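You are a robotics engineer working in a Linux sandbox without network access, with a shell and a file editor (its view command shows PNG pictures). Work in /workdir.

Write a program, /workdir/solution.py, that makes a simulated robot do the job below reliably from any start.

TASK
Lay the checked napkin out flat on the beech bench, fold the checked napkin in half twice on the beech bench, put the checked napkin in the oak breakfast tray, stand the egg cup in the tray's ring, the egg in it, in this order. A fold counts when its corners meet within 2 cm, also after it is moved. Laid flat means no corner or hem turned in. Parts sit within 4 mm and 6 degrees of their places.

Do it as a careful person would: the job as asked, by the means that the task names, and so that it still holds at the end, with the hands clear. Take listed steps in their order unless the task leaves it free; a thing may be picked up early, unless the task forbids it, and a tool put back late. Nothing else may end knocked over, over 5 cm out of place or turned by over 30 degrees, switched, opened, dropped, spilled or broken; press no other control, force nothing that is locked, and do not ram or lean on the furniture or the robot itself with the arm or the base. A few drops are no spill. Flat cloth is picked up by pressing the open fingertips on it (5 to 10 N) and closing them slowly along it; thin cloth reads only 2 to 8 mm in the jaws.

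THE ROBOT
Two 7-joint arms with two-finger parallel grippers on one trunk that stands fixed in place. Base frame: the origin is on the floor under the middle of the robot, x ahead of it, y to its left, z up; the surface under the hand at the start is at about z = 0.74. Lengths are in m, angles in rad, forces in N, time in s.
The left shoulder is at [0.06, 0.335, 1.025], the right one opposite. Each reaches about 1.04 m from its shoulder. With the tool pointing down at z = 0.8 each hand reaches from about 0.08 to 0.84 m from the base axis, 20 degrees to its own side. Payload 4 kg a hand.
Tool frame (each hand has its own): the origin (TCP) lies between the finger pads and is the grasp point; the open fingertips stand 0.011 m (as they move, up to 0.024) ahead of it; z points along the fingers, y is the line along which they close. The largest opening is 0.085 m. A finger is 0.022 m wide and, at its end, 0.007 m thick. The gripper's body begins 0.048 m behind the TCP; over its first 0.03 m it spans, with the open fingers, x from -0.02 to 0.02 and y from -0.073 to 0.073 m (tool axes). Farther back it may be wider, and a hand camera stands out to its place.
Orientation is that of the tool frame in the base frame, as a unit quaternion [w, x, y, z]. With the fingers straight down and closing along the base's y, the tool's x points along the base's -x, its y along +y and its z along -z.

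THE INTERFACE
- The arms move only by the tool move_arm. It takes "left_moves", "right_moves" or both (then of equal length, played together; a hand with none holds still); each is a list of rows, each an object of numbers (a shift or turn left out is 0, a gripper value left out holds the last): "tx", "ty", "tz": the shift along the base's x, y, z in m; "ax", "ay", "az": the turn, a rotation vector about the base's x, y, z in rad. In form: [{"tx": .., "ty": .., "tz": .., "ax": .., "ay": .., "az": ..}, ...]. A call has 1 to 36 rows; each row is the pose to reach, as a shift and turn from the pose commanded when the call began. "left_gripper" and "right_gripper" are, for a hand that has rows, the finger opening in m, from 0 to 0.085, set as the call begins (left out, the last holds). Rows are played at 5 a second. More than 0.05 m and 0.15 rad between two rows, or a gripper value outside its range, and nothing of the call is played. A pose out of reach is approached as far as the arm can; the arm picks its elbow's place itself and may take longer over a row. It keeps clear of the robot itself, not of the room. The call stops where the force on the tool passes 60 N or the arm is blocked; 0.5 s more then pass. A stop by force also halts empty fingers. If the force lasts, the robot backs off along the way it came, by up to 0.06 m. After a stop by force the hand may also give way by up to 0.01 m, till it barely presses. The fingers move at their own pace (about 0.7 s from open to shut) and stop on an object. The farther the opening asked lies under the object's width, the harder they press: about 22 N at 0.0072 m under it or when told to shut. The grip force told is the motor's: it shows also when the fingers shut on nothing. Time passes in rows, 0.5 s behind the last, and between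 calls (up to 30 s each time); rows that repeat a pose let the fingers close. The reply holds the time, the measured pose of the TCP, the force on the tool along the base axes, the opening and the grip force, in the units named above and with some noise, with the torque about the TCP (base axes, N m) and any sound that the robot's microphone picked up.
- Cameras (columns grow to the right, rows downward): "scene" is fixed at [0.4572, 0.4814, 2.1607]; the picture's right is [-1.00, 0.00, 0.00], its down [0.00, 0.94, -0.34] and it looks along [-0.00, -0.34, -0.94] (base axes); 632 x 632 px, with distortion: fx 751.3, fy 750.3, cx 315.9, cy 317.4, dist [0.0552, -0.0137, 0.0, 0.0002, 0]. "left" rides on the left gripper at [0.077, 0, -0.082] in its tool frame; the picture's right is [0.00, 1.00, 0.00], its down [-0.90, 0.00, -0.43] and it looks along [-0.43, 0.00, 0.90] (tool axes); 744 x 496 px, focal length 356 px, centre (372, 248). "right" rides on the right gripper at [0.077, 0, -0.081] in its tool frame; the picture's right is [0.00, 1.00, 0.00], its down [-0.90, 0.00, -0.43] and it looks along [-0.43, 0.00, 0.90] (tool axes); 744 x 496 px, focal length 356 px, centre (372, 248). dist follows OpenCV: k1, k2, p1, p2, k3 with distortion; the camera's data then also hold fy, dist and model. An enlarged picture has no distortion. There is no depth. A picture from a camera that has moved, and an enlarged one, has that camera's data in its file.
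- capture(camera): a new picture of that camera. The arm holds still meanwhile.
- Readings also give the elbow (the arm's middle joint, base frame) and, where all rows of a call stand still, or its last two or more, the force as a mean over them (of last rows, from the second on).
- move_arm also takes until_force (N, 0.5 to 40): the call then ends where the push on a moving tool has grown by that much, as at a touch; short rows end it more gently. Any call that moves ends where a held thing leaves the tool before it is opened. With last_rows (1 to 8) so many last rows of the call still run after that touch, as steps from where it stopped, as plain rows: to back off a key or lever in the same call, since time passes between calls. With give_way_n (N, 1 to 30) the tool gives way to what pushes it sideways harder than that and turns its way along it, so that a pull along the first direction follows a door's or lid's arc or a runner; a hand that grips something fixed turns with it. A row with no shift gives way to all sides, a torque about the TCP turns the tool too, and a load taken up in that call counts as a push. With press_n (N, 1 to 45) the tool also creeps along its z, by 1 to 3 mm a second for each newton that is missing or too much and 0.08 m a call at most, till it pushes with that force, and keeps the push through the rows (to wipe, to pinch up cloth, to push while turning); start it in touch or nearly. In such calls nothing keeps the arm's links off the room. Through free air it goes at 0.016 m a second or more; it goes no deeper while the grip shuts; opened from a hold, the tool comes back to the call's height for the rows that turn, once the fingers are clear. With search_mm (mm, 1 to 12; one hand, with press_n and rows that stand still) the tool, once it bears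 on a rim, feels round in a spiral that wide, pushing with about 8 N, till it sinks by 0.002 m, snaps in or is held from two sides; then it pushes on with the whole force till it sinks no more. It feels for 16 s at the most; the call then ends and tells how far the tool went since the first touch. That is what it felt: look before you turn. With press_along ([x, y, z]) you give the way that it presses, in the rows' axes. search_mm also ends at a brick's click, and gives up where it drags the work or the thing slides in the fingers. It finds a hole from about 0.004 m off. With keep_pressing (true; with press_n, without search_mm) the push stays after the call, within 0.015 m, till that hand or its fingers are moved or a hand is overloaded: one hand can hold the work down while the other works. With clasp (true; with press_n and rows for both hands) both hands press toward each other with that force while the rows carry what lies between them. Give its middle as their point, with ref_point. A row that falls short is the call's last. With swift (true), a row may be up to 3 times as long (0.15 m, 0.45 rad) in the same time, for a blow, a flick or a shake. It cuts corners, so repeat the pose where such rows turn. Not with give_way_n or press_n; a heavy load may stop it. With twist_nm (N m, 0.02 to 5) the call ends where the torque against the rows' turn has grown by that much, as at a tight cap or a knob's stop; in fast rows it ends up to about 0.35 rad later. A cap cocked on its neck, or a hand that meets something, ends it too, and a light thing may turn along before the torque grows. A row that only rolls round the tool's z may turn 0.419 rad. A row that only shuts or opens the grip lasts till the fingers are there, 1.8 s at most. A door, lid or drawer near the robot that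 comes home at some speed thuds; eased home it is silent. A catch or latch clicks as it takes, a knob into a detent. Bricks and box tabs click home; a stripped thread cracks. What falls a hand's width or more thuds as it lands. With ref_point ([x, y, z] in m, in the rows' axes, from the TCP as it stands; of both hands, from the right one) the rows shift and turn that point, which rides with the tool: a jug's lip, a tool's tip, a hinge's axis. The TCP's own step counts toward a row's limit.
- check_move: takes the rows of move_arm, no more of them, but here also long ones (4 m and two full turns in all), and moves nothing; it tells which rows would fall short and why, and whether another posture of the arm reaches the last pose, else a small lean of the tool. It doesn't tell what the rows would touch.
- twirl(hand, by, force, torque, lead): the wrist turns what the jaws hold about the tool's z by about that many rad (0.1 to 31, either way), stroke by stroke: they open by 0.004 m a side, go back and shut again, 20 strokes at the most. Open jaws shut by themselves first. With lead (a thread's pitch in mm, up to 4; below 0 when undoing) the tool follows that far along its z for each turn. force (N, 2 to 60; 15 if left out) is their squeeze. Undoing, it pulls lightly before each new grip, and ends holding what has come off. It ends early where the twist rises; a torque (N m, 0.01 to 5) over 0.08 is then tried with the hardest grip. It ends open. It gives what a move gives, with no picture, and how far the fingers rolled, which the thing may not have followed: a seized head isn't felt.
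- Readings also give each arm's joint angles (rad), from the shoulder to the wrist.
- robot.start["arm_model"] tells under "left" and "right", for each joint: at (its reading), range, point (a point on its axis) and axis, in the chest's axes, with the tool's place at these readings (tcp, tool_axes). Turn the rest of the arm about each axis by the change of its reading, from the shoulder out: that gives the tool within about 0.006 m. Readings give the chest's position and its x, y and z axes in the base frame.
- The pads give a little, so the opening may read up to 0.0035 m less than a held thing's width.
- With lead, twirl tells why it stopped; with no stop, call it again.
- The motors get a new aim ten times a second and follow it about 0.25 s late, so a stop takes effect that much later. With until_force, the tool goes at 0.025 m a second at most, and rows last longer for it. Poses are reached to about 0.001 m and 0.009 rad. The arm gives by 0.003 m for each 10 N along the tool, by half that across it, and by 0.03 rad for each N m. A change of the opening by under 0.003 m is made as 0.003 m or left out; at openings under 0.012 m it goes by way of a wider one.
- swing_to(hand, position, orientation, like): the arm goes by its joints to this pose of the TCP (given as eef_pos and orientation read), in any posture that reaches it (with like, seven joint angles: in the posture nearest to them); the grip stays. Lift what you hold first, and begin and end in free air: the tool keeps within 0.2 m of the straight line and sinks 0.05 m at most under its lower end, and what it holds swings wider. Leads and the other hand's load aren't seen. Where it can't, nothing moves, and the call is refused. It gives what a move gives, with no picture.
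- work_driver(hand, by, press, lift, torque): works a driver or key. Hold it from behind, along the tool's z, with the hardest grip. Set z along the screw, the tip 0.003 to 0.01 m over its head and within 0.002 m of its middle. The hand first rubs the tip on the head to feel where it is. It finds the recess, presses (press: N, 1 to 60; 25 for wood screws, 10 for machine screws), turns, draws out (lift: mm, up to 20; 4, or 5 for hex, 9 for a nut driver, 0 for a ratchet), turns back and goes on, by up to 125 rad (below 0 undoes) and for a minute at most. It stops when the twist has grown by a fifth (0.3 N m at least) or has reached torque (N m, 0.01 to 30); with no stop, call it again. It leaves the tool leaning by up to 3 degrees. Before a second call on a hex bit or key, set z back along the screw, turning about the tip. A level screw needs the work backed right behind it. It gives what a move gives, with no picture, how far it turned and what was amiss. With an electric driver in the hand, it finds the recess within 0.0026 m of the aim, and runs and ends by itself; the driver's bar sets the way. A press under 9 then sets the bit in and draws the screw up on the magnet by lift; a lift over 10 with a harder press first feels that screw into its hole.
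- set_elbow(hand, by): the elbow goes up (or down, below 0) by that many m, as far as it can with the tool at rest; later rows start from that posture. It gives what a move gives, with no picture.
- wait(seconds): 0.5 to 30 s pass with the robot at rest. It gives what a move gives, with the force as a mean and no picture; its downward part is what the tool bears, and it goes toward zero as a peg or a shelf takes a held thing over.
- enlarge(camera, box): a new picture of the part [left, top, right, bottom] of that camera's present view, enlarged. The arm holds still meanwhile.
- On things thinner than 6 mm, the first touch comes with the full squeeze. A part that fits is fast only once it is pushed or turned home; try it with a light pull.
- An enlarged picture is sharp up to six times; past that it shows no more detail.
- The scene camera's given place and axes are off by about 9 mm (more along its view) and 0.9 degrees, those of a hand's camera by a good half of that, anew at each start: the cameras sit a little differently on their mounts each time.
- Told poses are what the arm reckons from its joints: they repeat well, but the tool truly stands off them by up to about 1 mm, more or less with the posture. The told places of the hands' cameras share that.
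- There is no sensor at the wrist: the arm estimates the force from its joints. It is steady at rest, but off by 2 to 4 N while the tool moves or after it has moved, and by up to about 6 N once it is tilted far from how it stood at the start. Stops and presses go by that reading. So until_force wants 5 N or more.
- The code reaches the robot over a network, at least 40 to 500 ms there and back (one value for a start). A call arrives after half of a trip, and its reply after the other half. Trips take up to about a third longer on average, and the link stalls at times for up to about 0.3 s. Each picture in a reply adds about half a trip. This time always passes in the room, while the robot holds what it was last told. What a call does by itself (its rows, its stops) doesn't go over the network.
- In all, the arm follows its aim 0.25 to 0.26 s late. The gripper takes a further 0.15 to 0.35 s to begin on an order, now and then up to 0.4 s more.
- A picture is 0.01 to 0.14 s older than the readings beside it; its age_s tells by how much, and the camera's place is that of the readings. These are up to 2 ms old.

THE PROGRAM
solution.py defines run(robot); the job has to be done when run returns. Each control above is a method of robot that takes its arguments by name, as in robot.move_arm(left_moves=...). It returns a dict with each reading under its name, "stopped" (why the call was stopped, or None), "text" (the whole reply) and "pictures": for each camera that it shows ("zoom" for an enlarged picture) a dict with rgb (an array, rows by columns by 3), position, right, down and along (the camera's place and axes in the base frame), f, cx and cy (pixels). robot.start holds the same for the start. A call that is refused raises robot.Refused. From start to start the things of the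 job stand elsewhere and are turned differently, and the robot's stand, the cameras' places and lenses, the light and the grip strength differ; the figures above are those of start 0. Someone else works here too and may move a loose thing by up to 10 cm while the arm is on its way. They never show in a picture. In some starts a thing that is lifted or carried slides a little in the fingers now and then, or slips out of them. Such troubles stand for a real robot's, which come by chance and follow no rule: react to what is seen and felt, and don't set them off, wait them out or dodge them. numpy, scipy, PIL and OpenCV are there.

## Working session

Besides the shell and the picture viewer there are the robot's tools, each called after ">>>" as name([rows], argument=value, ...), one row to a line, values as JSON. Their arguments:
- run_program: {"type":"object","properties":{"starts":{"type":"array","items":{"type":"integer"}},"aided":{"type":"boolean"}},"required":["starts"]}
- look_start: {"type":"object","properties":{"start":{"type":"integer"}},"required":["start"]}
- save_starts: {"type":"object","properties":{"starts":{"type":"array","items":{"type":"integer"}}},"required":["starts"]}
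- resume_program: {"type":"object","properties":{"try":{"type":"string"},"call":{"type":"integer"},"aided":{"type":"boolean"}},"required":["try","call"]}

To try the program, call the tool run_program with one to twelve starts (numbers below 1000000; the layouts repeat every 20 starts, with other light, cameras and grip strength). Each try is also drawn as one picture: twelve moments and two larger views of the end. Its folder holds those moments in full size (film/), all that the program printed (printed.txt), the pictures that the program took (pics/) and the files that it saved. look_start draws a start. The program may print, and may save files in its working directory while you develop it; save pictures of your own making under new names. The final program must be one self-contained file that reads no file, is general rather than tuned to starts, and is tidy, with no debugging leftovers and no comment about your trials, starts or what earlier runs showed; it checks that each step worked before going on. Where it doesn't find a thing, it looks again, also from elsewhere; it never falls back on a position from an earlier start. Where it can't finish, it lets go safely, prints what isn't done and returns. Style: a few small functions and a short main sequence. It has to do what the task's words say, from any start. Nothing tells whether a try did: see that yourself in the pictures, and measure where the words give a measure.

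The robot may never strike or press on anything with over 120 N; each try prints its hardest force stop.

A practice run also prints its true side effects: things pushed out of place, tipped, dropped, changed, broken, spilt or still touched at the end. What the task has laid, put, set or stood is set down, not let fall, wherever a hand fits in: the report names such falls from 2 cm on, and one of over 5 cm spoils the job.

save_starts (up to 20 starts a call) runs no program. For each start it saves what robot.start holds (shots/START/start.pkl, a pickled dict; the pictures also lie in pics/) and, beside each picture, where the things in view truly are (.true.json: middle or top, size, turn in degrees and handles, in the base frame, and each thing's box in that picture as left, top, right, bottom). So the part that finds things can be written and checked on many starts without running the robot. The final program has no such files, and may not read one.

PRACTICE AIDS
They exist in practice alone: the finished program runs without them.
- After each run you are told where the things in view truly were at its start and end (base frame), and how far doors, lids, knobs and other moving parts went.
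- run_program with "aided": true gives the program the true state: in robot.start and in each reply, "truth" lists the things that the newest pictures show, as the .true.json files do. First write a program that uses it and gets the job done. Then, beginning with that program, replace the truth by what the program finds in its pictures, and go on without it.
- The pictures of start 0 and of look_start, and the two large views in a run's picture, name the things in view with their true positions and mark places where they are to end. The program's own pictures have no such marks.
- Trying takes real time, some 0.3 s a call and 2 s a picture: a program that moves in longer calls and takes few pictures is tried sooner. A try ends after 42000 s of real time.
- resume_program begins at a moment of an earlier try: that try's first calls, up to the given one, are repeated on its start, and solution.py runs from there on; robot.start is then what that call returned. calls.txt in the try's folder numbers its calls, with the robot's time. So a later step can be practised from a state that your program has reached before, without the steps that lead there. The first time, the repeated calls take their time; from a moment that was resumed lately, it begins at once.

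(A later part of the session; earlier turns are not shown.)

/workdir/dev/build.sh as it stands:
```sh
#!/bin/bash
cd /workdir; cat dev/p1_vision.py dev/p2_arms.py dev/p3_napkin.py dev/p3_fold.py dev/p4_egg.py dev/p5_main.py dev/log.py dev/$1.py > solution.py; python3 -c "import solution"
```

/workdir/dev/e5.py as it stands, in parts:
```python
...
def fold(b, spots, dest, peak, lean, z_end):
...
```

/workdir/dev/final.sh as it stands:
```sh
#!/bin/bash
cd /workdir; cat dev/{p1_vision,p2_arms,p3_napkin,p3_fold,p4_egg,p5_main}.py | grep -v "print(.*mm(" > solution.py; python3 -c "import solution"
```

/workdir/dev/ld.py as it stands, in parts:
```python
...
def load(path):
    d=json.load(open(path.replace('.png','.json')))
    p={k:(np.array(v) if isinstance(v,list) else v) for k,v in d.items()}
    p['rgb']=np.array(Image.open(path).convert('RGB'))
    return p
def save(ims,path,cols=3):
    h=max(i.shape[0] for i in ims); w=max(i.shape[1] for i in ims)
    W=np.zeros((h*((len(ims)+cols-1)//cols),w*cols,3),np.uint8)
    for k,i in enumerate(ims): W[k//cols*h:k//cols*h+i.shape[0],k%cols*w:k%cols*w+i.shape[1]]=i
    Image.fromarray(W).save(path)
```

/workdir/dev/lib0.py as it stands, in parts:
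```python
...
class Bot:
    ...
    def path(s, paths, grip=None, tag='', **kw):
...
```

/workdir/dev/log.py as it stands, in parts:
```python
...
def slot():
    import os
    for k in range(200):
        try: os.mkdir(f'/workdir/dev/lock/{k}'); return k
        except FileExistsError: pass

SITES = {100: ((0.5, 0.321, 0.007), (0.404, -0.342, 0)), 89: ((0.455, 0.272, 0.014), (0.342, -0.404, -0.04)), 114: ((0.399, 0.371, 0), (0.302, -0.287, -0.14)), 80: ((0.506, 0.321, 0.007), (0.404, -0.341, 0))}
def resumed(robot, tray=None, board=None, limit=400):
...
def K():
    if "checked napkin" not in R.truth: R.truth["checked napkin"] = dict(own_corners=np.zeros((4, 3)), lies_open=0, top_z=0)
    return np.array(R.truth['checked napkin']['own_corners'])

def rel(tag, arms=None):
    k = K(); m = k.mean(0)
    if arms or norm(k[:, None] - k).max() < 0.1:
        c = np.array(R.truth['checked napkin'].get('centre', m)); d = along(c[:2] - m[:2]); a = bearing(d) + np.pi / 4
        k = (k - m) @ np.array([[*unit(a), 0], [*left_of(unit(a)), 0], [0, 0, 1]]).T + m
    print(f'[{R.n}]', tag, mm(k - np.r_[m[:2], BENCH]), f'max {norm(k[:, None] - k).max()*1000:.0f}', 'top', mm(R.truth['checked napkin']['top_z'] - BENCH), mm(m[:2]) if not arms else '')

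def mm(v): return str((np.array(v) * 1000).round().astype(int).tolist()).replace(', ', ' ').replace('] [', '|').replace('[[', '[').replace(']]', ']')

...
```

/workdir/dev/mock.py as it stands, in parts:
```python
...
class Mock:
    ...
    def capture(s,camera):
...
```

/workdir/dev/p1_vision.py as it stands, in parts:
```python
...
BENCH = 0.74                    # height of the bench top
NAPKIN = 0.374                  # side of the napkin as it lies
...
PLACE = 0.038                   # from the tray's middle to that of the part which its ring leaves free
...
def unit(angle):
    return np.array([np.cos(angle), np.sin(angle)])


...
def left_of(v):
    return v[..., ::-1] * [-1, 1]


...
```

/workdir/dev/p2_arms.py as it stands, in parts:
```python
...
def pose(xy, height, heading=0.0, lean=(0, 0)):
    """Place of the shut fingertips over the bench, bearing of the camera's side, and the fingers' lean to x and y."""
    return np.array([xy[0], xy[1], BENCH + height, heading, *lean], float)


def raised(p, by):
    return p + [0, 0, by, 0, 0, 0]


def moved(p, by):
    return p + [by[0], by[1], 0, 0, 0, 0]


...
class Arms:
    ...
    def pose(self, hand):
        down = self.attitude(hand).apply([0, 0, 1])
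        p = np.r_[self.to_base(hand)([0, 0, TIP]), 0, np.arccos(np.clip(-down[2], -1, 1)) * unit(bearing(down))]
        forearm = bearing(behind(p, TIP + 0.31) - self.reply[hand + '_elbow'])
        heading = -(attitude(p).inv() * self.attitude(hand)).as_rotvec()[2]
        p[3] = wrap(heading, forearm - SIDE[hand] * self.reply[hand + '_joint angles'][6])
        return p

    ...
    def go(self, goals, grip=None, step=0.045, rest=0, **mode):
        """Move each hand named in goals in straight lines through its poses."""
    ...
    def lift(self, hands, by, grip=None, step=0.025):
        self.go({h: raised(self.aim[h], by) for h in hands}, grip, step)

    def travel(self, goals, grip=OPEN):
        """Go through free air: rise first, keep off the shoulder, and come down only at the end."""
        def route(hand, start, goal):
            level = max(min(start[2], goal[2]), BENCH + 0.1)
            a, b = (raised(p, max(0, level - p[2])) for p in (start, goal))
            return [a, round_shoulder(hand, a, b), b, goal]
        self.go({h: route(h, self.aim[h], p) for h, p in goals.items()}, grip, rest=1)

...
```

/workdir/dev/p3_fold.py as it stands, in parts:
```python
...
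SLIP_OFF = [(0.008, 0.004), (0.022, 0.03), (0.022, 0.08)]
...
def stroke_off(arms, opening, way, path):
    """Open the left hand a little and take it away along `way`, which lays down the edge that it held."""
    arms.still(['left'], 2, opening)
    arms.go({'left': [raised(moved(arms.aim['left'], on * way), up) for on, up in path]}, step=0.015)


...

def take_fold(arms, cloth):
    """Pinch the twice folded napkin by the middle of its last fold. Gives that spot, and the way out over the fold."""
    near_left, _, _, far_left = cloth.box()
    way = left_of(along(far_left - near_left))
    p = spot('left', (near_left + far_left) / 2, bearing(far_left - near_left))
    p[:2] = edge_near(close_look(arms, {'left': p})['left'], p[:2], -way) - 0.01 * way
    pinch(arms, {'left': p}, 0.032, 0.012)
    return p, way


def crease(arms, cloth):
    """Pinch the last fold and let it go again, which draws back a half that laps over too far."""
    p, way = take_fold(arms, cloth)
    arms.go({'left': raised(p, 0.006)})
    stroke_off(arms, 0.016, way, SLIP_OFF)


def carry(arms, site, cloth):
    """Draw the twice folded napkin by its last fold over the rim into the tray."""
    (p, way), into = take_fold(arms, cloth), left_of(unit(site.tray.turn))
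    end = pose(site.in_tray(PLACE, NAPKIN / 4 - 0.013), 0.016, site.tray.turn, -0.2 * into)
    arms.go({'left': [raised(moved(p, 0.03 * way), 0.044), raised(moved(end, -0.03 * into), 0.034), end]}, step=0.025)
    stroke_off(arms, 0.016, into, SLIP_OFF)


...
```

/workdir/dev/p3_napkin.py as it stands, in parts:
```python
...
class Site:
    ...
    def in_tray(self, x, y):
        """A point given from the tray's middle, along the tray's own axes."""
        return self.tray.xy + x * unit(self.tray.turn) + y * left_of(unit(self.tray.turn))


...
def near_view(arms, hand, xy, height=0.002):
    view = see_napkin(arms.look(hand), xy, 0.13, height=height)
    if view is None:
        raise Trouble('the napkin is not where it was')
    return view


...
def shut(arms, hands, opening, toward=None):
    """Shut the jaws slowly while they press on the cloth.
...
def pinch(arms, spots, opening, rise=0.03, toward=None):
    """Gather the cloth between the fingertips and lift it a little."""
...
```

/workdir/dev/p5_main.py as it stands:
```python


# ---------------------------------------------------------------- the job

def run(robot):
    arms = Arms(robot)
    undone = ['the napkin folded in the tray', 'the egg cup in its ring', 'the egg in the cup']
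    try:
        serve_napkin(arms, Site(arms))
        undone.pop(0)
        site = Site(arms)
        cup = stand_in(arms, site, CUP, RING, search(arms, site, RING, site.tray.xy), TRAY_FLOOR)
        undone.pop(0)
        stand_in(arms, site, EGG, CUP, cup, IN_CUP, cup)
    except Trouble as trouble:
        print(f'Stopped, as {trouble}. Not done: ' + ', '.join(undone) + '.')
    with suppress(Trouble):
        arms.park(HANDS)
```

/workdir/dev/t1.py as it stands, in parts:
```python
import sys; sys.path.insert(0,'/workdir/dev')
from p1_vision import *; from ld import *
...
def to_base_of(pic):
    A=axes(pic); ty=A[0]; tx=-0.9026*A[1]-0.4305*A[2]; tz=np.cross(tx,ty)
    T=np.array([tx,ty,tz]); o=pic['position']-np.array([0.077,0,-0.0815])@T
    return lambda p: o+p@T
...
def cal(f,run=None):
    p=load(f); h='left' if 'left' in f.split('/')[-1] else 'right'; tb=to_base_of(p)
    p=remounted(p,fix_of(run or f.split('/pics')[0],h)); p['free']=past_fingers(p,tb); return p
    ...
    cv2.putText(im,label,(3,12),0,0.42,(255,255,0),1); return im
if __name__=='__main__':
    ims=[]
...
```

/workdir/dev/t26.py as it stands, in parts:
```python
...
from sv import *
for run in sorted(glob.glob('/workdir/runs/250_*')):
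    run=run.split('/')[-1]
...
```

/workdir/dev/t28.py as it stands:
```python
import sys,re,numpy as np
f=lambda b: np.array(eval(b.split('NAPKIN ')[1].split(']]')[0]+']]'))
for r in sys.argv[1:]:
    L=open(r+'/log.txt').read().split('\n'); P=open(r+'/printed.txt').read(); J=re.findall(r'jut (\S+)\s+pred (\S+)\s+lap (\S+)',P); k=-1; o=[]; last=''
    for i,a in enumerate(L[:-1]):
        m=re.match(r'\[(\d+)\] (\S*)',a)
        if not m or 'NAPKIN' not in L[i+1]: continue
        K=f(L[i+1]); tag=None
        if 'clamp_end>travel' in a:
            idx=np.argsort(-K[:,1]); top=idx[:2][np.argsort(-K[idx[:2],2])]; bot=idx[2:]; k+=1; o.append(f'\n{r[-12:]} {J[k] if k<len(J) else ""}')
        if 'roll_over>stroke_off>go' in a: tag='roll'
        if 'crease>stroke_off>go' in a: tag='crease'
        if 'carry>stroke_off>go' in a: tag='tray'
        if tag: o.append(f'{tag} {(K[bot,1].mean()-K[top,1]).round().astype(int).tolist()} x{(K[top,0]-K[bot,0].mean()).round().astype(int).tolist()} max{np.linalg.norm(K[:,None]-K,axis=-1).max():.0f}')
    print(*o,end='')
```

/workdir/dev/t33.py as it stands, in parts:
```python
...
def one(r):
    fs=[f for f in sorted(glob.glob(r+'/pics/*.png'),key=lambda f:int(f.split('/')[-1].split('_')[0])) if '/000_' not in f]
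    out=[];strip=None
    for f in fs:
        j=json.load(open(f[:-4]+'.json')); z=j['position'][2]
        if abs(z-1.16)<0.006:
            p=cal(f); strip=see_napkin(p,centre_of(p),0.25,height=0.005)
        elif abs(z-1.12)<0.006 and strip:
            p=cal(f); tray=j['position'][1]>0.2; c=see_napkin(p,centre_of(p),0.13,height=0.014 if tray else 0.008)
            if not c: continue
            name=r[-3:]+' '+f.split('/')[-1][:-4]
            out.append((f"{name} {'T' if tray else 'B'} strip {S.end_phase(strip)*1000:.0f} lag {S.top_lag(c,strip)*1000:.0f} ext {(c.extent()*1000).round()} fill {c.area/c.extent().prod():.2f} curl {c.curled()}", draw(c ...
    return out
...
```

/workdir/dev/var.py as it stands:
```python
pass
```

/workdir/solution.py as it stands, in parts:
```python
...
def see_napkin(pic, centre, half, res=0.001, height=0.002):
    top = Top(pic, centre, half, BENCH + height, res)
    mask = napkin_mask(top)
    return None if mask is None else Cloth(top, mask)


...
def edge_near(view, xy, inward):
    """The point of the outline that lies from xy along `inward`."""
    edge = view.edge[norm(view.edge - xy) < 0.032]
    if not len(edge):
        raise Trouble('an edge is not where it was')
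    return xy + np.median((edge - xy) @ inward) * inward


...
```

View /tmp/a.png

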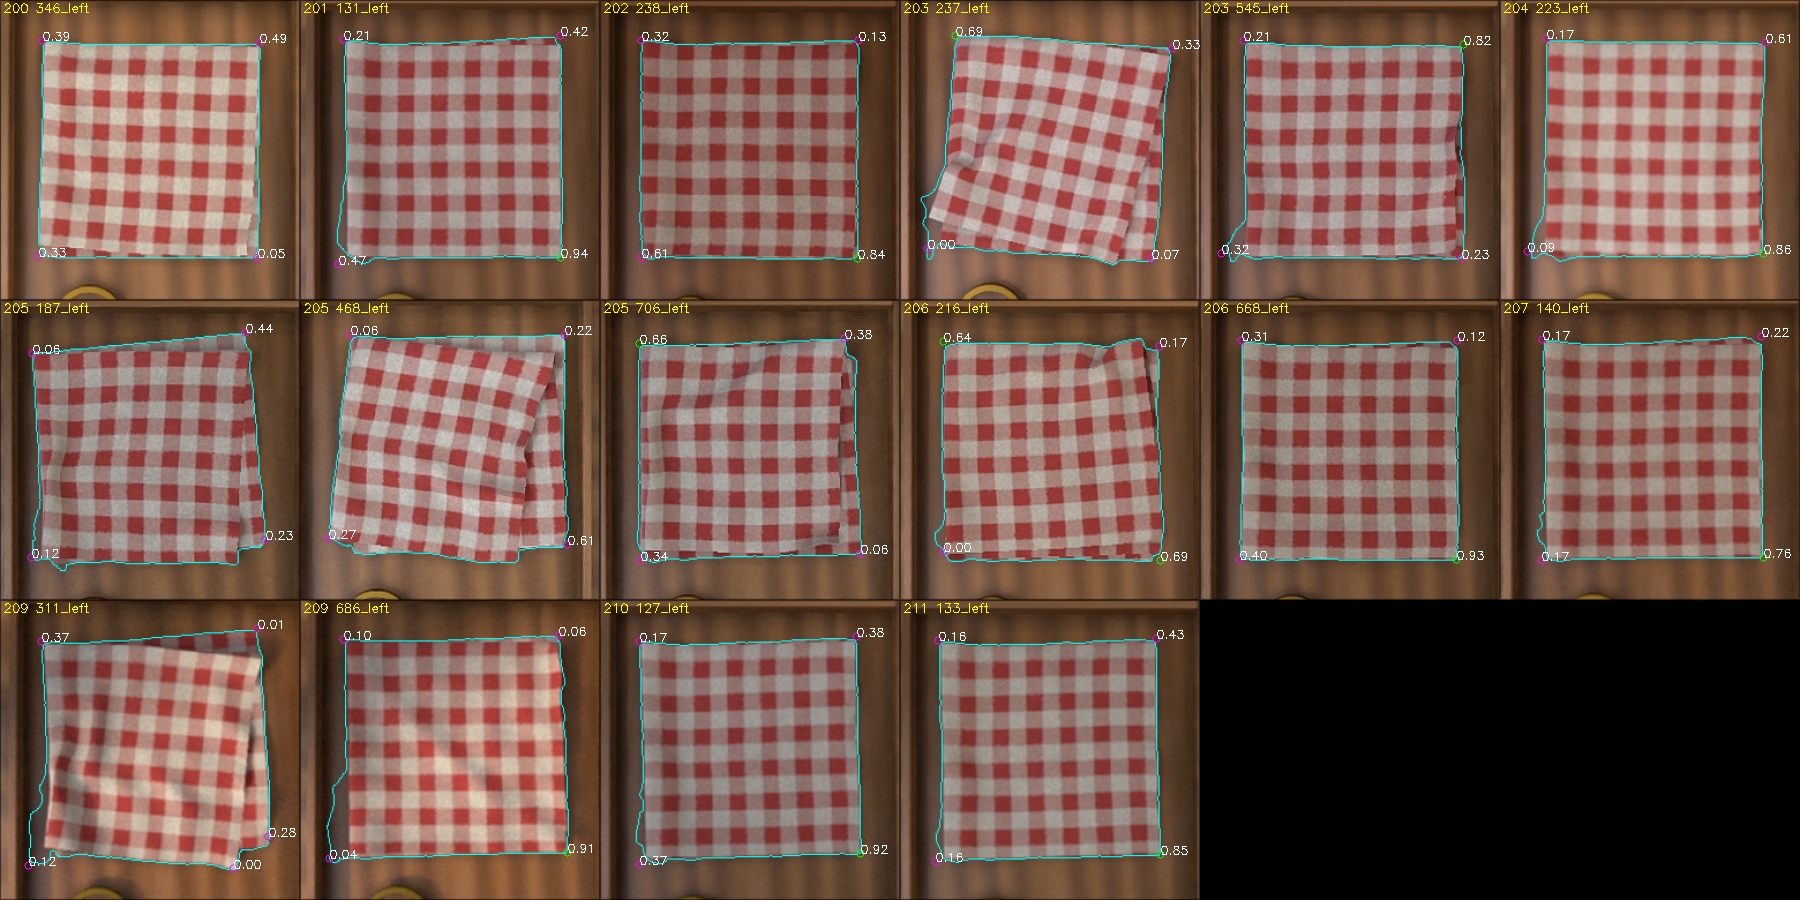

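```bash
cd /workdir/dev; cat > t34.py <<'EOF'
import sys; sys.path.insert(0,'/workdir/dev'); sys.path.insert(0,'/workdir')
from t1 import *
import solution as S, json
from multiprocessing import Pool
T={'255_start200':[346],'255_start201':[131],'255_start202':[238],'255_start203':[237,545],'255_start204':[223],'255_start205':[187,468,706],'255_start206':[216,668],'255_start207':[140],'255_start209':[311,686],'255_start210':[127],'255_start211':[133],'254_start192':[150]}
def one(r):
    fs=[f for f in sorted(glob.glob('/workdir/runs/'+r+'/pics/*.png'),key=lambda f:int(f.split('/')[-1].split('_')[0])) if '/000_' not in f]
    out=[]
    for n in T[r]:
        i=[k for k,f in enumerate(fs) if f'/{n:03d}_' in f][0]; f=fs[i-1]
        p=cal(f); xy=to_base_of(load(f))(np.array([0,0,0.024]))[:2]
        c=see_napkin(p,xy,0.13); e=S.edge_near(c,xy,np.array([0,-1.]))
        t=c.top; im=np.ascontiguousarray(t.rgb.copy()); P=lambda xy: tuple(((xy-t.origin)/t.res)[::-1].round().astype(int).tolist())
        cv2.polylines(im,[np.array([P(q) for q in c.edge])],True,(0,255,255),1)
        for d in (0.006,-0.026): cv2.line(im,P(e+[-0.011,d]),P(e+[0.011,d]),(0,0,255),1)
        im=cv2.resize(np.ascontiguousarray(im[::-1,::-1][20:200,70:220]),(300,360)); cv2.putText(im,f'{r[-3:]} {n} d{(e-xy)[1]*1000:.0f}',(3,14),0,0.5,(255,255,0),1); out.append(im)
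    return out
if __name__=='__main__': save(sum(Pool(2).map(one,list(T)),[]),'/tmp/a.png',6)
EOF
time python3 t34.py
```

```text
real	0m3.100s
user	0m3.934s
sys	0m0.351s
```

View /tmp/a.png

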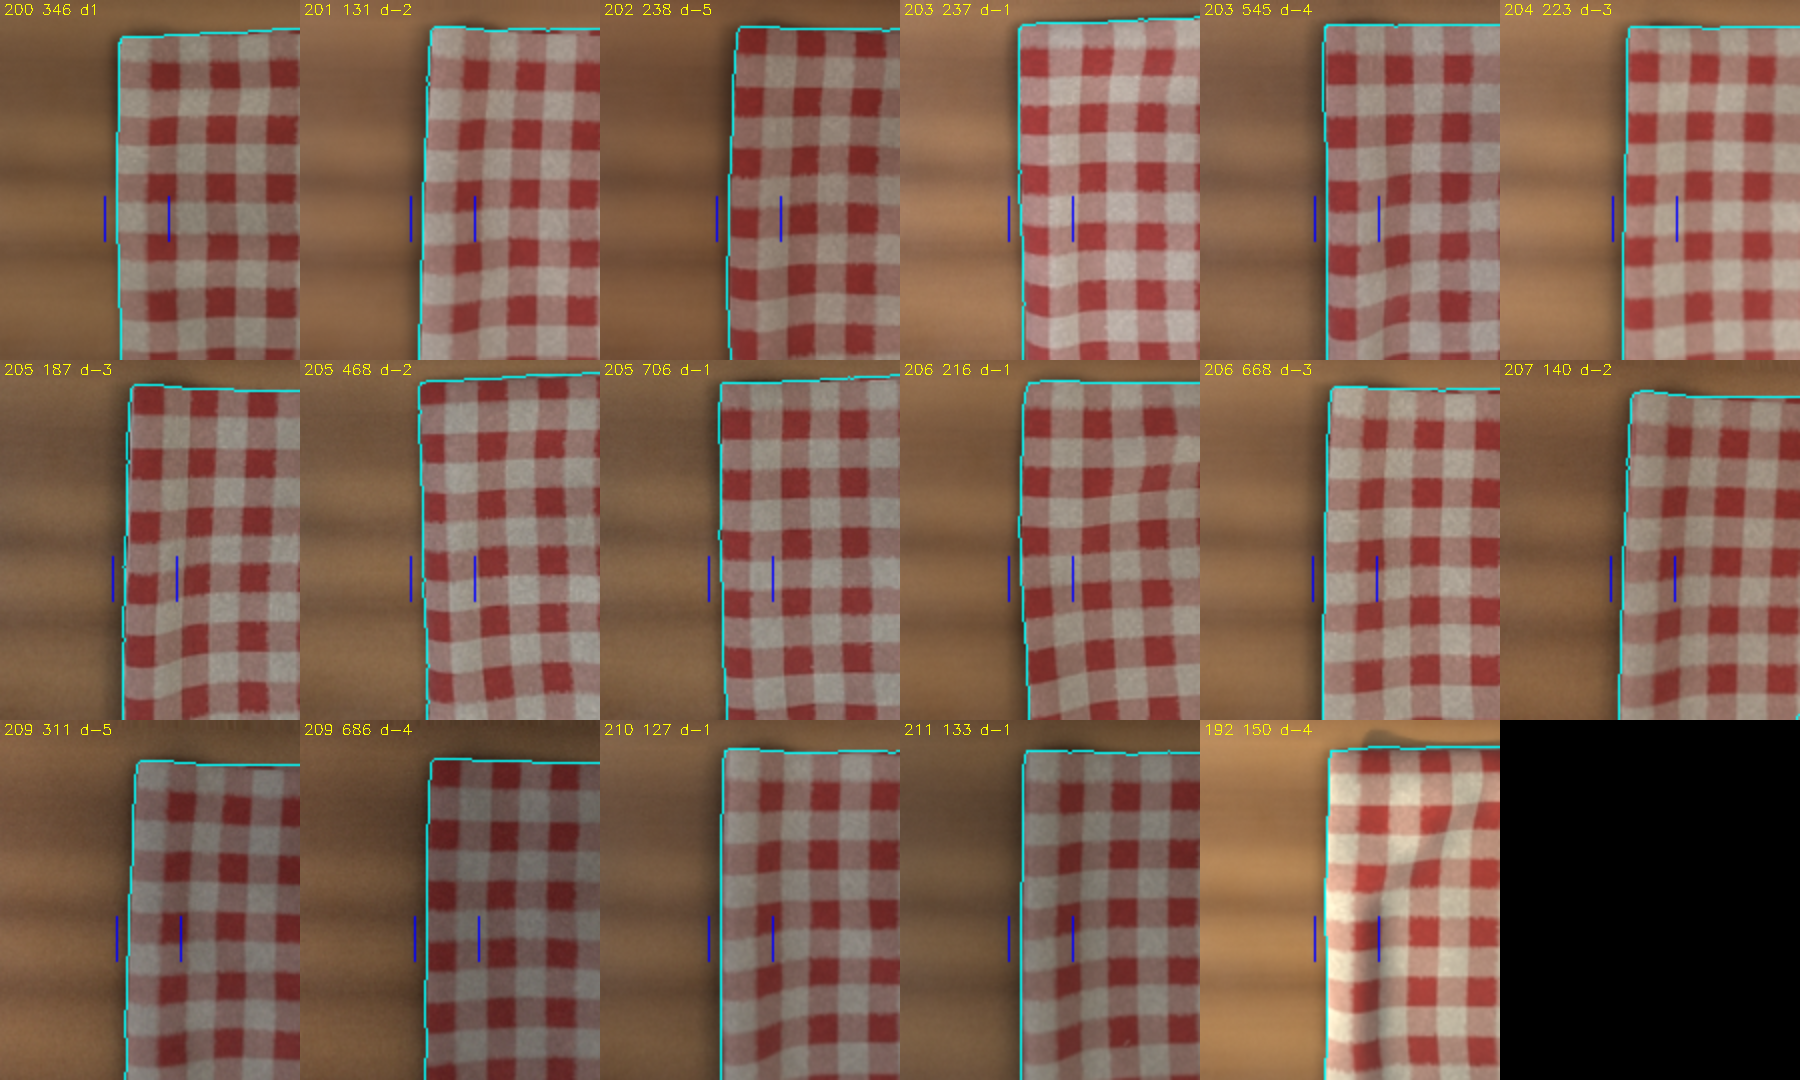

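```bash
cd /workdir; for s in 188 189 190 191 192 193 194 196 199; do echo -n "$s: "; grep -B12 -A3 "put_in_tray>carry>go" runs/254_start$s/log.txt | grep -v NAPKIN | sed -E 's/.* l \[([^]]*)\] F\[([^]]*)\] o([0-9.]*) .*\| r.*/\1 o\3/' | awk '{printf "%s %s| ", $3, $4}'; echo; done; python3 dev/t28.py runs/254_*; echo; python3 - <<'EOF'
import glob
for r,pn in (('255_start205',168),('255_start203',219),('255_start209',293)):
    fs=sorted([f for f in glob.glob(f'/workdir/runs/{r}/pics/*.png') if '/000_' not in f],key=lambda f:int(f.split('/')[-1].split('_')[0]))
    L=open(f'/workdir/runs/{r}/calls.txt').read().split('\n'); C=[i for i,l in enumerate(L) if 'capture' in l]
    k=[i for i,f in enumerate(fs) if f'/{pn}_' in f][0]; print(r,len(C),len(fs),L[C[k]-8:C[k]+20])
EOF
cat dev/x57.py
```

```text
188: 0.7684 o0.0325| 0.7646 o0.0333| 0.766 o0.0216| 0.7663 o0.012| 0.7664 o0.0044| 0.7728 o0.0039| 0.7793 o0.0039| 0.7796 o0.0161| 
189: 0.7682 o0.0319| 0.7647 o0.0325| 0.7657 o0.0217| 0.766 o0.0121| 0.7657 o0.0028| 0.7725 o0.0028| 0.7787 o0.0028| 0.779 o0.0155| 
190: 0.7684 o0.0324| 0.7649 o0.0329| 0.766 o0.0216| 0.7663 o0.012| 0.7663 o0.0031| 0.7737 o0.0031| 0.7788 o0.0031| 0.779 o0.0161| 
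191: 0.7677 o0.0315| 0.7639 o0.0333| 0.7655 o0.0217| 0.7658 o0.0109| 0.7658 o0.0035| 0.7713 o0.0035| 0.7788 o0.0035| 0.7792 o0.0164| 
192: 0.7688 o0.032| 0.7646 o0.0336| 0.7658 o0.0204| 0.7662 o0.0124| 0.7675 o0.008| 0.7735 o0.0036| 0.7802 o0.002| 0.779 o0.016| 
193: 0.7685 o0.0323| 0.7648 o0.0336| 0.7664 o0.0224| 0.7667 o0.0125| 0.7664 o0.0035| 0.7715 o0.0032| 0.7797 o0.0032| 0.7798 o0.016| 
194: 0.7676 o0.0323| 0.7644 o0.0336| 0.7657 o0.02| 0.7663 o0.012| 0.7661 o0.0035| 0.7722 o0.0032| 0.78 o0.0032| 0.7801 o0.0163| 
196: 0.7688 o0.032| 0.7654 o0.032| 0.7661 o0.0212| 0.7664 o0.0115| 0.766 o0.0032| 0.7736 o0.0029| 0.7789 o0.0029| 0.7786 o0.016| 
199: 0.7689 o0.0324| 0.7649 o0.0328| 0.7659 o0.0212| 0.7663 o0.012| 0.7662 o0.0027| 0.7735 o0.0027| 0.7789 o0.0027| 0.7791 o0.0156| 

254_start188 ('14', '2', '5') roll [6, -2] x[0, 6] max16 tray [4, -6] x[-3, 2] max15
254_start189 ('13', '9', '10') roll [12, 12] x[6, 12] max21 tray [3, 3] x[3, 6] max12
254_start190 ('15', '-2', '6') roll [5, 3] x[0, -3] max9 tray [2, 0] x[0, -2] max6
254_start191 ('9', '-1', '5') roll [6, 4] x[-1, 0] max6 tray [3, 1] x[-2, -2] max5
254_start192 ('12', '-9', '12') roll [8, -6] x[0, 0] max14 tray [4, -20] x[2, 0] max25
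254_start193 ('15', '5', '10') roll [10, 7] x[2, 6] max10 tray [5, 2] x[0, 2] max6
254_start194  roll [5, 6] x[-2, 0] max9 tray [2, 0] x[-4, -2] max7
254_start196 ('15', '8', '14') roll [14, 7] x[-2, 4] max17 tray [4, 0] x[-4, -2] max10
254_start199 ('15', '-5', '10') roll [8, 6] x[-2, -1] max13 tray [-2, -2] x[-4, -4] max11
255_start205 103 103 ['125 300.7 s capture', '126 301.9 s move_arm', '127 303.1 s move_arm', '128 305.1 s move_arm', '129 309.6 s move_arm', '130 313.6 s move_arm', '131 313.8 s capture', '132 316.3 s move_arm', '133 316.4 s capture', '134 319.5 s swing_to', '135 323.5 s move_arm', '136 323.6 s capture', '137 327.1 s move_arm', '138 327.2 s capture', '139 330.0 s move_arm', '140 330.8 s move_arm', '141 332.2 s move_arm', '142 333.5 s move_arm', '143 334.7 s move_arm', '144 340.4 s move_arm', '145 341.2 s move_arm', '146 345.5 s move_arm', '147 346.7 s move_arm', '148 348.7 s move_arm', '149 351.2 s move_arm', '150 351.3 s capture', '151 352.6 s move_arm', '152 353.8 s move_arm']
255_start203 79 79 ['172 411.0 s capture', '173 411.9 s move_arm', '174 413.2 s move_arm', '175 415.2 s move_arm', '176 419.5 s move_arm', '177 423.3 s move_arm', '178 423.3 s capture', '179 425.8 s move_arm', '180 425.8 s capture', '181 427.9 s swing_to', '182 431.8 s move_arm', '183 431.8 s capture', '184 435.1 s move_arm', '185 435.2 s capture', '186 437.8 s move_arm', '187 438.5 s move_arm', '188 439.9 s move_arm', '189 441.2 s move_arm', '190 442.4 s move_arm', '191 444.1 s move_arm', '192 444.9 s move_arm', '193 449.2 s move_arm', '194 450.5 s move_arm', '195 452.5 s move_arm', '196 454.8 s move_arm', '197 454.9 s capture', '198 455.9 s move_arm', '199 457.1 s move_arm']
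255_start209 117 117 ['241 599.5 s capture', '242 600.5 s move_arm', '243 601.9 s move_arm', '244 604.0 s move_arm', '245 608.8 s move_arm', '246 612.1 s move_arm', '247 612.2 s capture', '248 614.6 s move_arm', '249 614.7 s capture', '250 620.4 s swing_to', '251 623.9 s move_arm', '252 624.0 s capture', '253 627.3 s move_arm', '254 627.4 s capture', '255 630.0 s move_arm', '256 630.8 s move_arm', '257 632.1 s move_arm', '258 633.3 s move_arm', '259 634.6 s move_arm', '260 636.8 s move_arm', '261 637.5 s move_arm', '262 641.9 s move_arm', '263 643.2 s move_arm', '264 645.2 s move_arm', '265 647.8 s move_arm', '266 647.8 s capture', '267 649.0 s move_arm', '268 650.1 s move_arm']

def run(robot):
    v = slot(); print('variant', v); SITES[160] = ((0.505, 0.32, 0), (0.405, -0.34, 0)); SITES[164] = ((0.505, 0.47, 0), (0.411, -0.189, -0.09)); SITES[165] = ((0.505, 0.37, 0), (0.404, -0.305, -0.14))
    arms, site = resumed(robot)
    exec(open('/workdir/dev/var.py').read(), globals() | dict(v=v, G=globals(), arms=arms))
    fold_again(arms, site, see_strip(arms, site))
    try: see_square(arms, site, site.in_tray(PLACE, -0.39))
    except Trouble as e: print(e)
    rel('square')
```

```bash
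cd /workdir; rm -rf dev/lock/*; cat > dev/x58.py <<'EOF'

def run(robot):
    v = slot(); print('variant', v); SITES[205] = ((0.505, 0.369, 0), (0.404, -0.305, -0.14)); SITES[192] = ((0.505, 0.37, 0), (0.404, -0.305, -0.14))
    arms, site = resumed(robot)
    exec(open('/workdir/dev/var.py').read(), globals() | dict(v=v, G=globals(), arms=arms, site=site))
EOF
cat > dev/var.py <<'EOF'
way = unit(np.pi / 2); p = raised(arms.aim['left'], 0); p[2] = BENCH + 0.004
way = left_of(unit(p[3]))
e = edge_near(near_view(arms, 'left', p[:2]), p[:2], -way)
play = arms.play
def logged(*a, **k):
    play(*a, **k); r = arms.reply; print(f"t{r['time_s']:.1f} y{(arms.aim['left'][1]-e[1])*1000:.0f} z{(arms.aim['left'][2]-BENCH)*1000:.1f} o{arms.opening('left')*1000:.1f} F{np.round(r['left_contact_force'])}", mm(K() - K().mean(0) * [1, 1, 0] - [0, 0, BENCH]), mm(R.truth['checked napkin']['top_z'] - BENCH))
arms.play = logged
inset, opening, toward = [(0.01, 0.032, None), (0.004, 0.026, None), (0.008, 0.036, {'left': -way})][v]
p[:2] = e - inset * way
arms.travel({'left': raised(p, 0.03)}, opening); arms.go({'left': p})
shut(arms, ['left'], opening, toward); R.capture(camera='left')
arms.lift(['left'], 0.012, 0.0, 0.015)
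into = left_of(unit(site.tray.turn))
end = pose(site.in_tray(PLACE, NAPKIN / 4 - 0.013), 0.016, site.tray.turn, -0.2 * into)
arms.go({'left': [raised(moved(p, 0.03 * way), 0.044), raised(moved(end, -0.03 * into), 0.034), end]}, step=0.025)
stroke_off(arms, 0.016, into, SLIP_OFF)
rel('end')
EOF
dev/build.sh x58
```

```text
(no output)
```

>>> resume_program(try="255_start205", call=137, aided=true)

```text
start 205: the program ran to its end; ended at 351 s after 15 calls; force stops 0; side effects: none; picture: runs/256_start205/film.png
truly, at the start (base frame, m): checked napkin middle [0.669, -0.277, 0.758], its own corners [[0.713, -0.241, 0.741], [0.757, -0.342, 0.742], [0.645, -0.369, 0.741], [0.58, -0.162, 0.741]], 27% lying open; beech bench top [0.685, 0.19, 0.74], turned -90.0 degrees; oak breakfast tray top [0.543, 0.37, 0.746], turned -90.0 degrees; egg cup middle [0.398, -0.35, 0.771], turned -8.0 degrees; boiled egg middle [0.411, -0.261, 0.777], turned -8.0 degrees; egg board middle [0.404, -0.305, 0.752], turned -8.0 degrees; oak breakfast tray middle [0.505, 0.37, 0.751], turned -90.0 degrees
truly, at the end (base frame, m): checked napkin middle [0.543, 0.368, 0.749], its own corners [[0.458, 0.276, 0.758], [0.457, 0.279, 0.747], [0.455, 0.277, 0.748], [0.458, 0.274, 0.748]], 26% lying open; beech bench top [0.685, 0.19, 0.74], turned -90.0 degrees; oak breakfast tray top [0.543, 0.368, 0.746], turned -90.0 degrees; egg cup middle [0.398, -0.35, 0.771], turned -8.0 degrees; boiled egg middle [0.411, -0.261, 0.777], turned -8.0 degrees; oak breakfast tray middle [0.505, 0.368, 0.751], turned -90.0 degrees; egg board middle [0.404, -0.305, 0.752], turned -8.0 degrees
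variant 0
t331.7 y-10 z33.3 o32.0 F[ 0. -1. -0.] [2 -3 11|-1 7 1|-3 3 2|2 -6 1] 18
t332.6 y-10 z4.8 o32.0 F[-0. -0.  0.] [2 -3 11|-1 7 1|-3 3 2|2 -6 1] 18
t334.0 y-12 z-1.7 o32.3 F[-1. -1.  9.] [2 -3 11|-1 7 1|-3 3 2|2 -6 1] 17
t335.2 y-14 z-0.6 o21.5 F[-0. -2. 10.] [3 -2 13|-1 6 1|-3 3 2|2 -6 1] 17
t336.5 y-12 z-0.4 o12.5 F[-1. -2.  8.] [3 -3 13|-1 6 1|-4 3 2|2 -7 1] 22
t342.1 y-10 z-0.5 o5.3 F[0. 2. 9.] [3 -3 12|-1 7 1|-4 4 2|2 -6 1] 21
t343.2 y-10 z8.8 o4.3 F[ 1.  0. -0.] [3 -3 11|-1 7 1|-4 3 2|2 -6 1] 24
t347.4 y376 z15.4 o4.3 F[-0.  0. -1.] [1 -1 18|0 3 7|-2 1 8|1 -3 8] 29
t349.1 y375 z15.7 o15.5 F[ 0.  0. -1.] [1 -1 18|0 3 7|-2 1 8|1 -3 8] 25
t351.1 y398 z96.2 o15.5 F[ 0.  1. -1.] [1 -1 18|0 3 7|-2 1 8|1 -3 8] 22
[15] end [-1 -1 18|2 0 7|1 2 8|-3 -1 8] max 11 top 22 [457 276]
```

```bash
cd /workdir; sed -i "s/^inset, opening, toward = .*/inset, opening, toward = [0, (0.01, 0.032, None), (0.005, 0.026, None), (0.008, 0.036, {'left': -way})][v]/; s/; R.capture(camera='left')//" dev/var.py; python3 - <<'EOF'
from PIL import Image
import glob
print(sorted(glob.glob('/workdir/runs/255_start205/pics/1[678]*.png')))
EOF
```

```text
['/workdir/runs/255_start205/pics/166_right.png', '/workdir/runs/255_start205/pics/168_right.png', '/workdir/runs/255_start205/pics/172_left.png', '/workdir/runs/255_start205/pics/174_left.png', '/workdir/runs/255_start205/pics/187_left.png']
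```

>>> resume_program(try="255_start205", call=137, aided=true)

```text
start 205: the program ran to its end; ended at 350 s after 14 calls; force stops 0; side effects: none; picture: runs/257_start205/film.png
truly, at the start (base frame, m): checked napkin middle [0.669, -0.277, 0.758], its own corners [[0.713, -0.241, 0.741], [0.757, -0.342, 0.742], [0.645, -0.369, 0.741], [0.58, -0.162, 0.741]], 27% lying open; beech bench top [0.685, 0.19, 0.74], turned -90.0 degrees; oak breakfast tray top [0.543, 0.37, 0.746], turned -90.0 degrees; egg cup middle [0.398, -0.35, 0.771], turned -8.0 degrees; boiled egg middle [0.411, -0.261, 0.777], turned -8.0 degrees; egg board middle [0.404, -0.305, 0.752], turned -8.0 degrees; oak breakfast tray middle [0.505, 0.37, 0.751], turned -90.0 degrees
truly, at the end (base frame, m): checked napkin middle [0.542, 0.367, 0.749], its own corners [[0.457, 0.276, 0.759], [0.456, 0.278, 0.747], [0.454, 0.276, 0.748], [0.457, 0.274, 0.748]], 26% lying open; beech bench top [0.685, 0.19, 0.74], turned -90.0 degrees; oak breakfast tray top [0.543, 0.368, 0.746], turned -90.0 degrees; egg cup middle [0.398, -0.35, 0.771], turned -8.0 degrees; boiled egg middle [0.411, -0.261, 0.777], turned -8.0 degrees; oak breakfast tray middle [0.505, 0.368, 0.751], turned -90.0 degrees; egg board middle [0.404, -0.305, 0.752], turned -8.0 degrees
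variant 1
t331.6 y-10 z33.7 o32.0 F[ 0. -1. -1.] [2 -3 11|-1 7 1|-3 3 2|2 -6 1] 18
t332.5 y-10 z5.2 o32.0 F[ 1.  0. -1.] [2 -3 11|-1 7 1|-3 3 2|2 -6 1] 18
t333.9 y-11 z-1.7 o32.3 F[-0.  0. 11.] [2 -3 11|-1 7 1|-3 3 2|2 -6 1] 17
t335.2 y-12 z-0.6 o21.5 F[ 0. -2.  8.] [2 -2 13|-1 6 1|-3 3 2|2 -6 1] 17
t336.2 y-12 z-0.3 o11.9 F[-1. -1.  9.] [2 -3 12|-1 6 1|-3 3 2|1 -6 1] 21
t341.8 y-10 z-0.5 o5.0 F[0. 2. 8.] [2 -3 12|-1 6 1|-3 3 2|1 -6 1] 22
t342.7 y-10 z8.9 o4.3 F[0. 0. 0.] [2 -3 11|-1 7 1|-3 4 2|1 -6 1] 24
t346.9 y375 z16.1 o4.3 F[ 1. -0.  1.] [1 0 19|0 2 7|-1 0 8|1 -2 8] 29
t348.3 y375 z15.7 o16.5 F[ 1. -0.  0.] [1 0 19|0 2 7|-2 0 8|1 -2 8] 24
t350.4 y397 z96.3 o16.5 F[-0. -1. -1.] [1 0 19|0 2 7|-2 0 8|1 -2 8] 22
[14] end [0 -1 19|2 0 7|0 2 8|-2 -1 8] max 12 top 22 [456 276]
```

>>> resume_program(try="255_start205", call=137, aided=true)

```text
start 205: the program ran to its end; ended at 347 s after 14 calls; force stops 0; side effects: none; picture: runs/258_start205/film.png
truly, at the start (base frame, m): checked napkin middle [0.669, -0.277, 0.758], its own corners [[0.713, -0.241, 0.741], [0.757, -0.342, 0.742], [0.645, -0.369, 0.741], [0.58, -0.162, 0.741]], 27% lying open; beech bench top [0.685, 0.19, 0.74], turned -90.0 degrees; oak breakfast tray top [0.543, 0.37, 0.746], turned -90.0 degrees; egg cup middle [0.398, -0.35, 0.771], turned -8.0 degrees; boiled egg middle [0.411, -0.261, 0.777], turned -8.0 degrees; egg board middle [0.404, -0.305, 0.752], turned -8.0 degrees; oak breakfast tray middle [0.505, 0.37, 0.751], turned -90.0 degrees
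truly, at the end (base frame, m): checked napkin middle [0.546, 0.369, 0.749], its own corners [[0.462, 0.277, 0.759], [0.461, 0.279, 0.747], [0.459, 0.277, 0.748], [0.462, 0.275, 0.748]], 25% lying open; beech bench top [0.685, 0.19, 0.74], turned -90.0 degrees; oak breakfast tray top [0.543, 0.368, 0.746], turned -90.0 degrees; egg cup middle [0.398, -0.35, 0.771], turned -8.0 degrees; boiled egg middle [0.411, -0.261, 0.777], turned -8.0 degrees; oak breakfast tray middle [0.505, 0.368, 0.751], turned -90.0 degrees; egg board middle [0.404, -0.305, 0.752], turned -8.0 degrees
variant 2
t331.8 y-5 z33.6 o26.4 F[ 0. -1.  1.] [2 -3 11|-1 7 1|-3 3 2|2 -6 1] 18
t332.7 y-6 z5.1 o26.4 F[-0.  0.  0.] [2 -4 11|-1 7 1|-3 3 2|2 -6 1] 18
t334.1 y-6 z-1.1 o26.7 F[-2. -1.  9.] [2 -3 11|-1 7 1|-3 3 2|2 -6 1] 17
t335.3 y-8 z-0.5 o18.2 F[ 0. -2.  9.] [2 -3 13|-1 6 1|-3 3 2|2 -6 1] 17
t336.6 y-7 z-0.4 o8.9 F[ 0. -1.  8.] [2 -3 12|-1 6 1|-3 3 2|2 -6 1] 18
t337.8 y-5 z-0.6 o3.6 F[-1.  2.  9.] [2 -2 13|-1 6 1|-3 3 2|2 -6 1] 22
t339.1 y-5 z9.1 o2.3 F[-1.  0.  0.] [3 -3 12|-1 6 1|-3 2 2|2 -6 1] 28
t343.2 y376 z16.5 o2.3 F[ 0. -1.  1.] [1 0 19|0 2 7|-2 0 8|1 -2 8] 31
t344.6 y375 z16.0 o15.5 F[-0. -1.  1.] [1 0 19|0 2 7|-2 0 8|1 -2 8] 26
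t346.7 y397 z96.3 o15.5 F[-1.  1. -0.] [1 0 19|0 2 7|-2 0 8|1 -2 8] 22
[14] end [0 -1 19|2 0 7|0 2 8|-2 -1 8] max 12 top 22 [461 277]
```

```bash
cd /workdir; sed -i "s/^inset, opening, toward = .*/inset, opening, toward = [0, 0, 0, (0.012, 0.036, None), (0.003, 0.02, None), (0.014, 0.032, None)][v]/" dev/var.py
```

```text
(no output)
```

>>> resume_program(try="255_start205", call=137, aided=true)

```text
start 205: the program ran to its end; ended at 346 s after 14 calls; force stops 0; side effects: none; picture: runs/259_start205/film.png
truly, at the start (base frame, m): checked napkin middle [0.669, -0.277, 0.758], its own corners [[0.713, -0.241, 0.741], [0.757, -0.342, 0.742], [0.645, -0.369, 0.741], [0.58, -0.162, 0.741]], 27% lying open; beech bench top [0.685, 0.19, 0.74], turned -90.0 degrees; oak breakfast tray top [0.543, 0.37, 0.746], turned -90.0 degrees; egg cup middle [0.398, -0.35, 0.771], turned -8.0 degrees; boiled egg middle [0.411, -0.261, 0.777], turned -8.0 degrees; egg board middle [0.404, -0.305, 0.752], turned -8.0 degrees; oak breakfast tray middle [0.505, 0.37, 0.751], turned -90.0 degrees
truly, at the end (base frame, m): checked napkin middle [0.544, 0.37, 0.749], its own corners [[0.453, 0.291, 0.759], [0.46, 0.276, 0.747], [0.458, 0.274, 0.748], [0.462, 0.272, 0.748]], 26% lying open; beech bench top [0.685, 0.19, 0.74], turned -90.0 degrees; oak breakfast tray top [0.543, 0.368, 0.746], turned -90.0 degrees; egg cup middle [0.398, -0.35, 0.771], turned -8.0 degrees; boiled egg middle [0.411, -0.261, 0.777], turned -8.0 degrees; oak breakfast tray middle [0.505, 0.368, 0.751], turned -90.0 degrees; egg board middle [0.404, -0.305, 0.752], turned -8.0 degrees
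variant 3
t331.7 y-12 z33.4 o36.0 F[ 0. -0. -0.] [2 -3 11|-1 7 1|-3 3 2|2 -6 1] 18
t332.5 y-12 z5.5 o36.0 F[ 0.  0. -0.] [2 -3 11|-1 7 1|-3 3 2|2 -6 1] 18
t333.9 y-13 z-2.1 o36.3 F[-1.  0.  9.] [2 -3 12|-1 7 1|-3 3 2|2 -6 1] 18
t335.4 y-15 z-0.7 o22.1 F[-0. -1.  7.] [2 -3 13|-1 6 1|-3 3 2|2 -7 1] 16
t336.6 y-14 z-0.5 o13.9 F[-1. -0. 10.] [3 -2 13|-1 6 1|-3 3 2|2 -6 1] 17
t337.9 y-13 z-0.5 o11.2 F[-1.  1. 10.] [4 0 13|-2 5 1|-4 2 2|2 -7 1] 18
t338.7 y-12 z8.8 o10.6 F[-2. -1.  1.] [4 1 13|-2 5 1|-4 2 2|2 -7 1] 24
t343.1 y375 z15.3 o10.6 F[0. 0. 1.] [-5 13 19|2 -2 7|0 -4 8|4 -6 8] 31
t344.3 y375 z15.4 o15.5 F[1. 0. 1.] [-5 13 19|2 -2 7|0 -4 8|4 -6 8] 31
t346.4 y396 z96.2 o15.5 F[ 0. -1. -2.] [-5 13 19|2 -2 7|0 -4 8|4 -6 8] 26
[14] end [13 5 19|-2 -2 7|-4 0 8|-6 -4 8] max 24 top 26 [458 278]
```

>>> resume_program(try="255_start205", call=137, aided=true)

```text
start 205: the program ran to its end; ended at 346 s after 14 calls; force stops 0; side effects: none; picture: runs/260_start205/film.png
truly, at the start (base frame, m): checked napkin middle [0.669, -0.277, 0.758], its own corners [[0.713, -0.241, 0.741], [0.757, -0.342, 0.742], [0.645, -0.369, 0.741], [0.58, -0.162, 0.741]], 27% lying open; beech bench top [0.685, 0.19, 0.74], turned -90.0 degrees; oak breakfast tray top [0.543, 0.37, 0.746], turned -90.0 degrees; egg cup middle [0.398, -0.35, 0.771], turned -8.0 degrees; boiled egg middle [0.411, -0.261, 0.777], turned -8.0 degrees; egg board middle [0.404, -0.305, 0.752], turned -8.0 degrees; oak breakfast tray middle [0.505, 0.37, 0.751], turned -90.0 degrees
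truly, at the end (base frame, m): checked napkin middle [0.542, 0.369, 0.749], its own corners [[0.455, 0.28, 0.758], [0.453, 0.282, 0.747], [0.451, 0.28, 0.748], [0.454, 0.278, 0.748]], 26% lying open; beech bench top [0.685, 0.19, 0.74], turned -90.0 degrees; oak breakfast tray top [0.543, 0.368, 0.746], turned -90.0 degrees; egg cup middle [0.398, -0.35, 0.771], turned -8.0 degrees; boiled egg middle [0.411, -0.261, 0.777], turned -8.0 degrees; oak breakfast tray middle [0.505, 0.368, 0.751], turned -90.0 degrees; egg board middle [0.404, -0.305, 0.752], turned -8.0 degrees
variant 4
t331.9 y-2 z34.1 o20.5 F[ 0. -0.  0.] [2 -3 11|-1 7 1|-3 3 2|2 -6 1] 18
t332.7 y-4 z4.6 o20.5 F[-1. -0.  1.] [2 -3 12|-1 7 1|-3 3 2|2 -6 1] 17
t334.2 y-4 z-0.5 o20.8 F[-1. -1.  9.] [2 -3 12|-1 7 1|-3 3 2|2 -6 1] 17
t335.2 y-5 z-0.3 o13.9 F[ 1. -1.  8.] [2 -2 13|-1 5 1|-3 2 2|2 -6 1] 17
t336.4 y-5 z-0.3 o6.3 F[-0. -1.  9.] [2 -2 13|-1 6 1|-3 3 2|1 -6 1] 16
t337.7 y-4 z-0.5 o2.6 F[ 0. -0.  8.] [2 -1 13|-1 5 1|-3 2 2|1 -5 1] 20
t338.5 y-3 z10.3 o2.3 F[ 0.  0. -1.] [2 -1 13|-1 5 1|-3 2 2|1 -5 1] 26
t342.6 y375 z16.1 o2.3 F[ 1. -1. -0.] [2 0 18|0 2 7|-2 0 8|1 -2 8] 29
t344.0 y376 z15.9 o15.5 F[0. 0. 0.] [2 0 18|0 2 7|-2 0 8|1 -2 8] 25
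t346.0 y398 z96.1 o15.5 F[ 2. -0.  0.] [2 0 18|0 2 7|-2 0 8|1 -2 8] 22
[14] end [0 -2 18|2 0 7|0 2 8|-2 -1 8] max 11 top 22 [453 280]
```

```bash
cd /workdir/dev; python3 - <<'EOF'
s=open('p3_fold.py').read()
def sub(a,b):
    global s
    assert s.count(a)==1,a
    s=s.replace(a,b)
sub('''def take_fold(arms, cloth):
    """Pinch the twice folded napkin by the middle of its last fold. Gives that spot, and the way out over the fold."""''','''def take_fold(arms, cloth, depth):
    """Pinch the middle of the last fold, reaching in by `depth`. Gives that spot, and the way out over the fold."""''')
sub('''-way) - 0.01 * way
    pinch(arms, {'left': p}, 0.032, 0.012)''','''-way) - (depth - 0.007) / 2 * way
    pinch(arms, {'left': p}, depth + 0.007, 0.012)''')
sub("p, way = take_fold(arms, cloth)","p, way = take_fold(arms, cloth, 0.026)")
sub("(p, way), into = take_fold(arms, cloth),","(p, way), into = take_fold(arms, cloth, 0.018),")
sub('''over the rim into the tray."""''','''over the rim into the tray; a deeper pinch would drag the top layer."""''')
sub("NAPKIN / 4 - 0.013)","NAPKIN / 4 - 0.012)")
open('p3_fold.py','w').write(s)
EOF
./final.sh; cat > t35.py <<'EOF'
import sys; sys.path.insert(0,'/workdir/dev'); sys.path.insert(0,'/workdir')
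from t1 import *
import json
from PIL import Image
ims=[]
for r in sys.argv[1:]:
    fs=[f for f in sorted(glob.glob(r+'/pics/*.png'),key=lambda f:int(f.split('/')[-1].split('_')[0])) if '/000_' not in f]
    for i,f in enumerate(fs):
        if abs(json.load(open(f[:-4]+'.json'))['position'][2]-1.16)<0.006:
            nxt=[g for g in fs[i+3:] if json.load(open(g[:-4]+'.json'))['position'][2]>1.1][:1] or [fs[-1]]
            for g in (fs[i-5],f,fs[i+1],nxt[0]):
                im=cv2.resize(np.array(Image.open(g).convert('RGB'))[:340,60:680],(310,170)); cv2.putText(im,r[-3:]+' '+g.split('/')[-1][:-4],(3,14),0,0.45,(255,255,0),1); ims.append(im)
save(ims,'/tmp/a.png',4)
EOF
python3 t35.py ../runs/255_start20[689]
```

```text
(no output)
```

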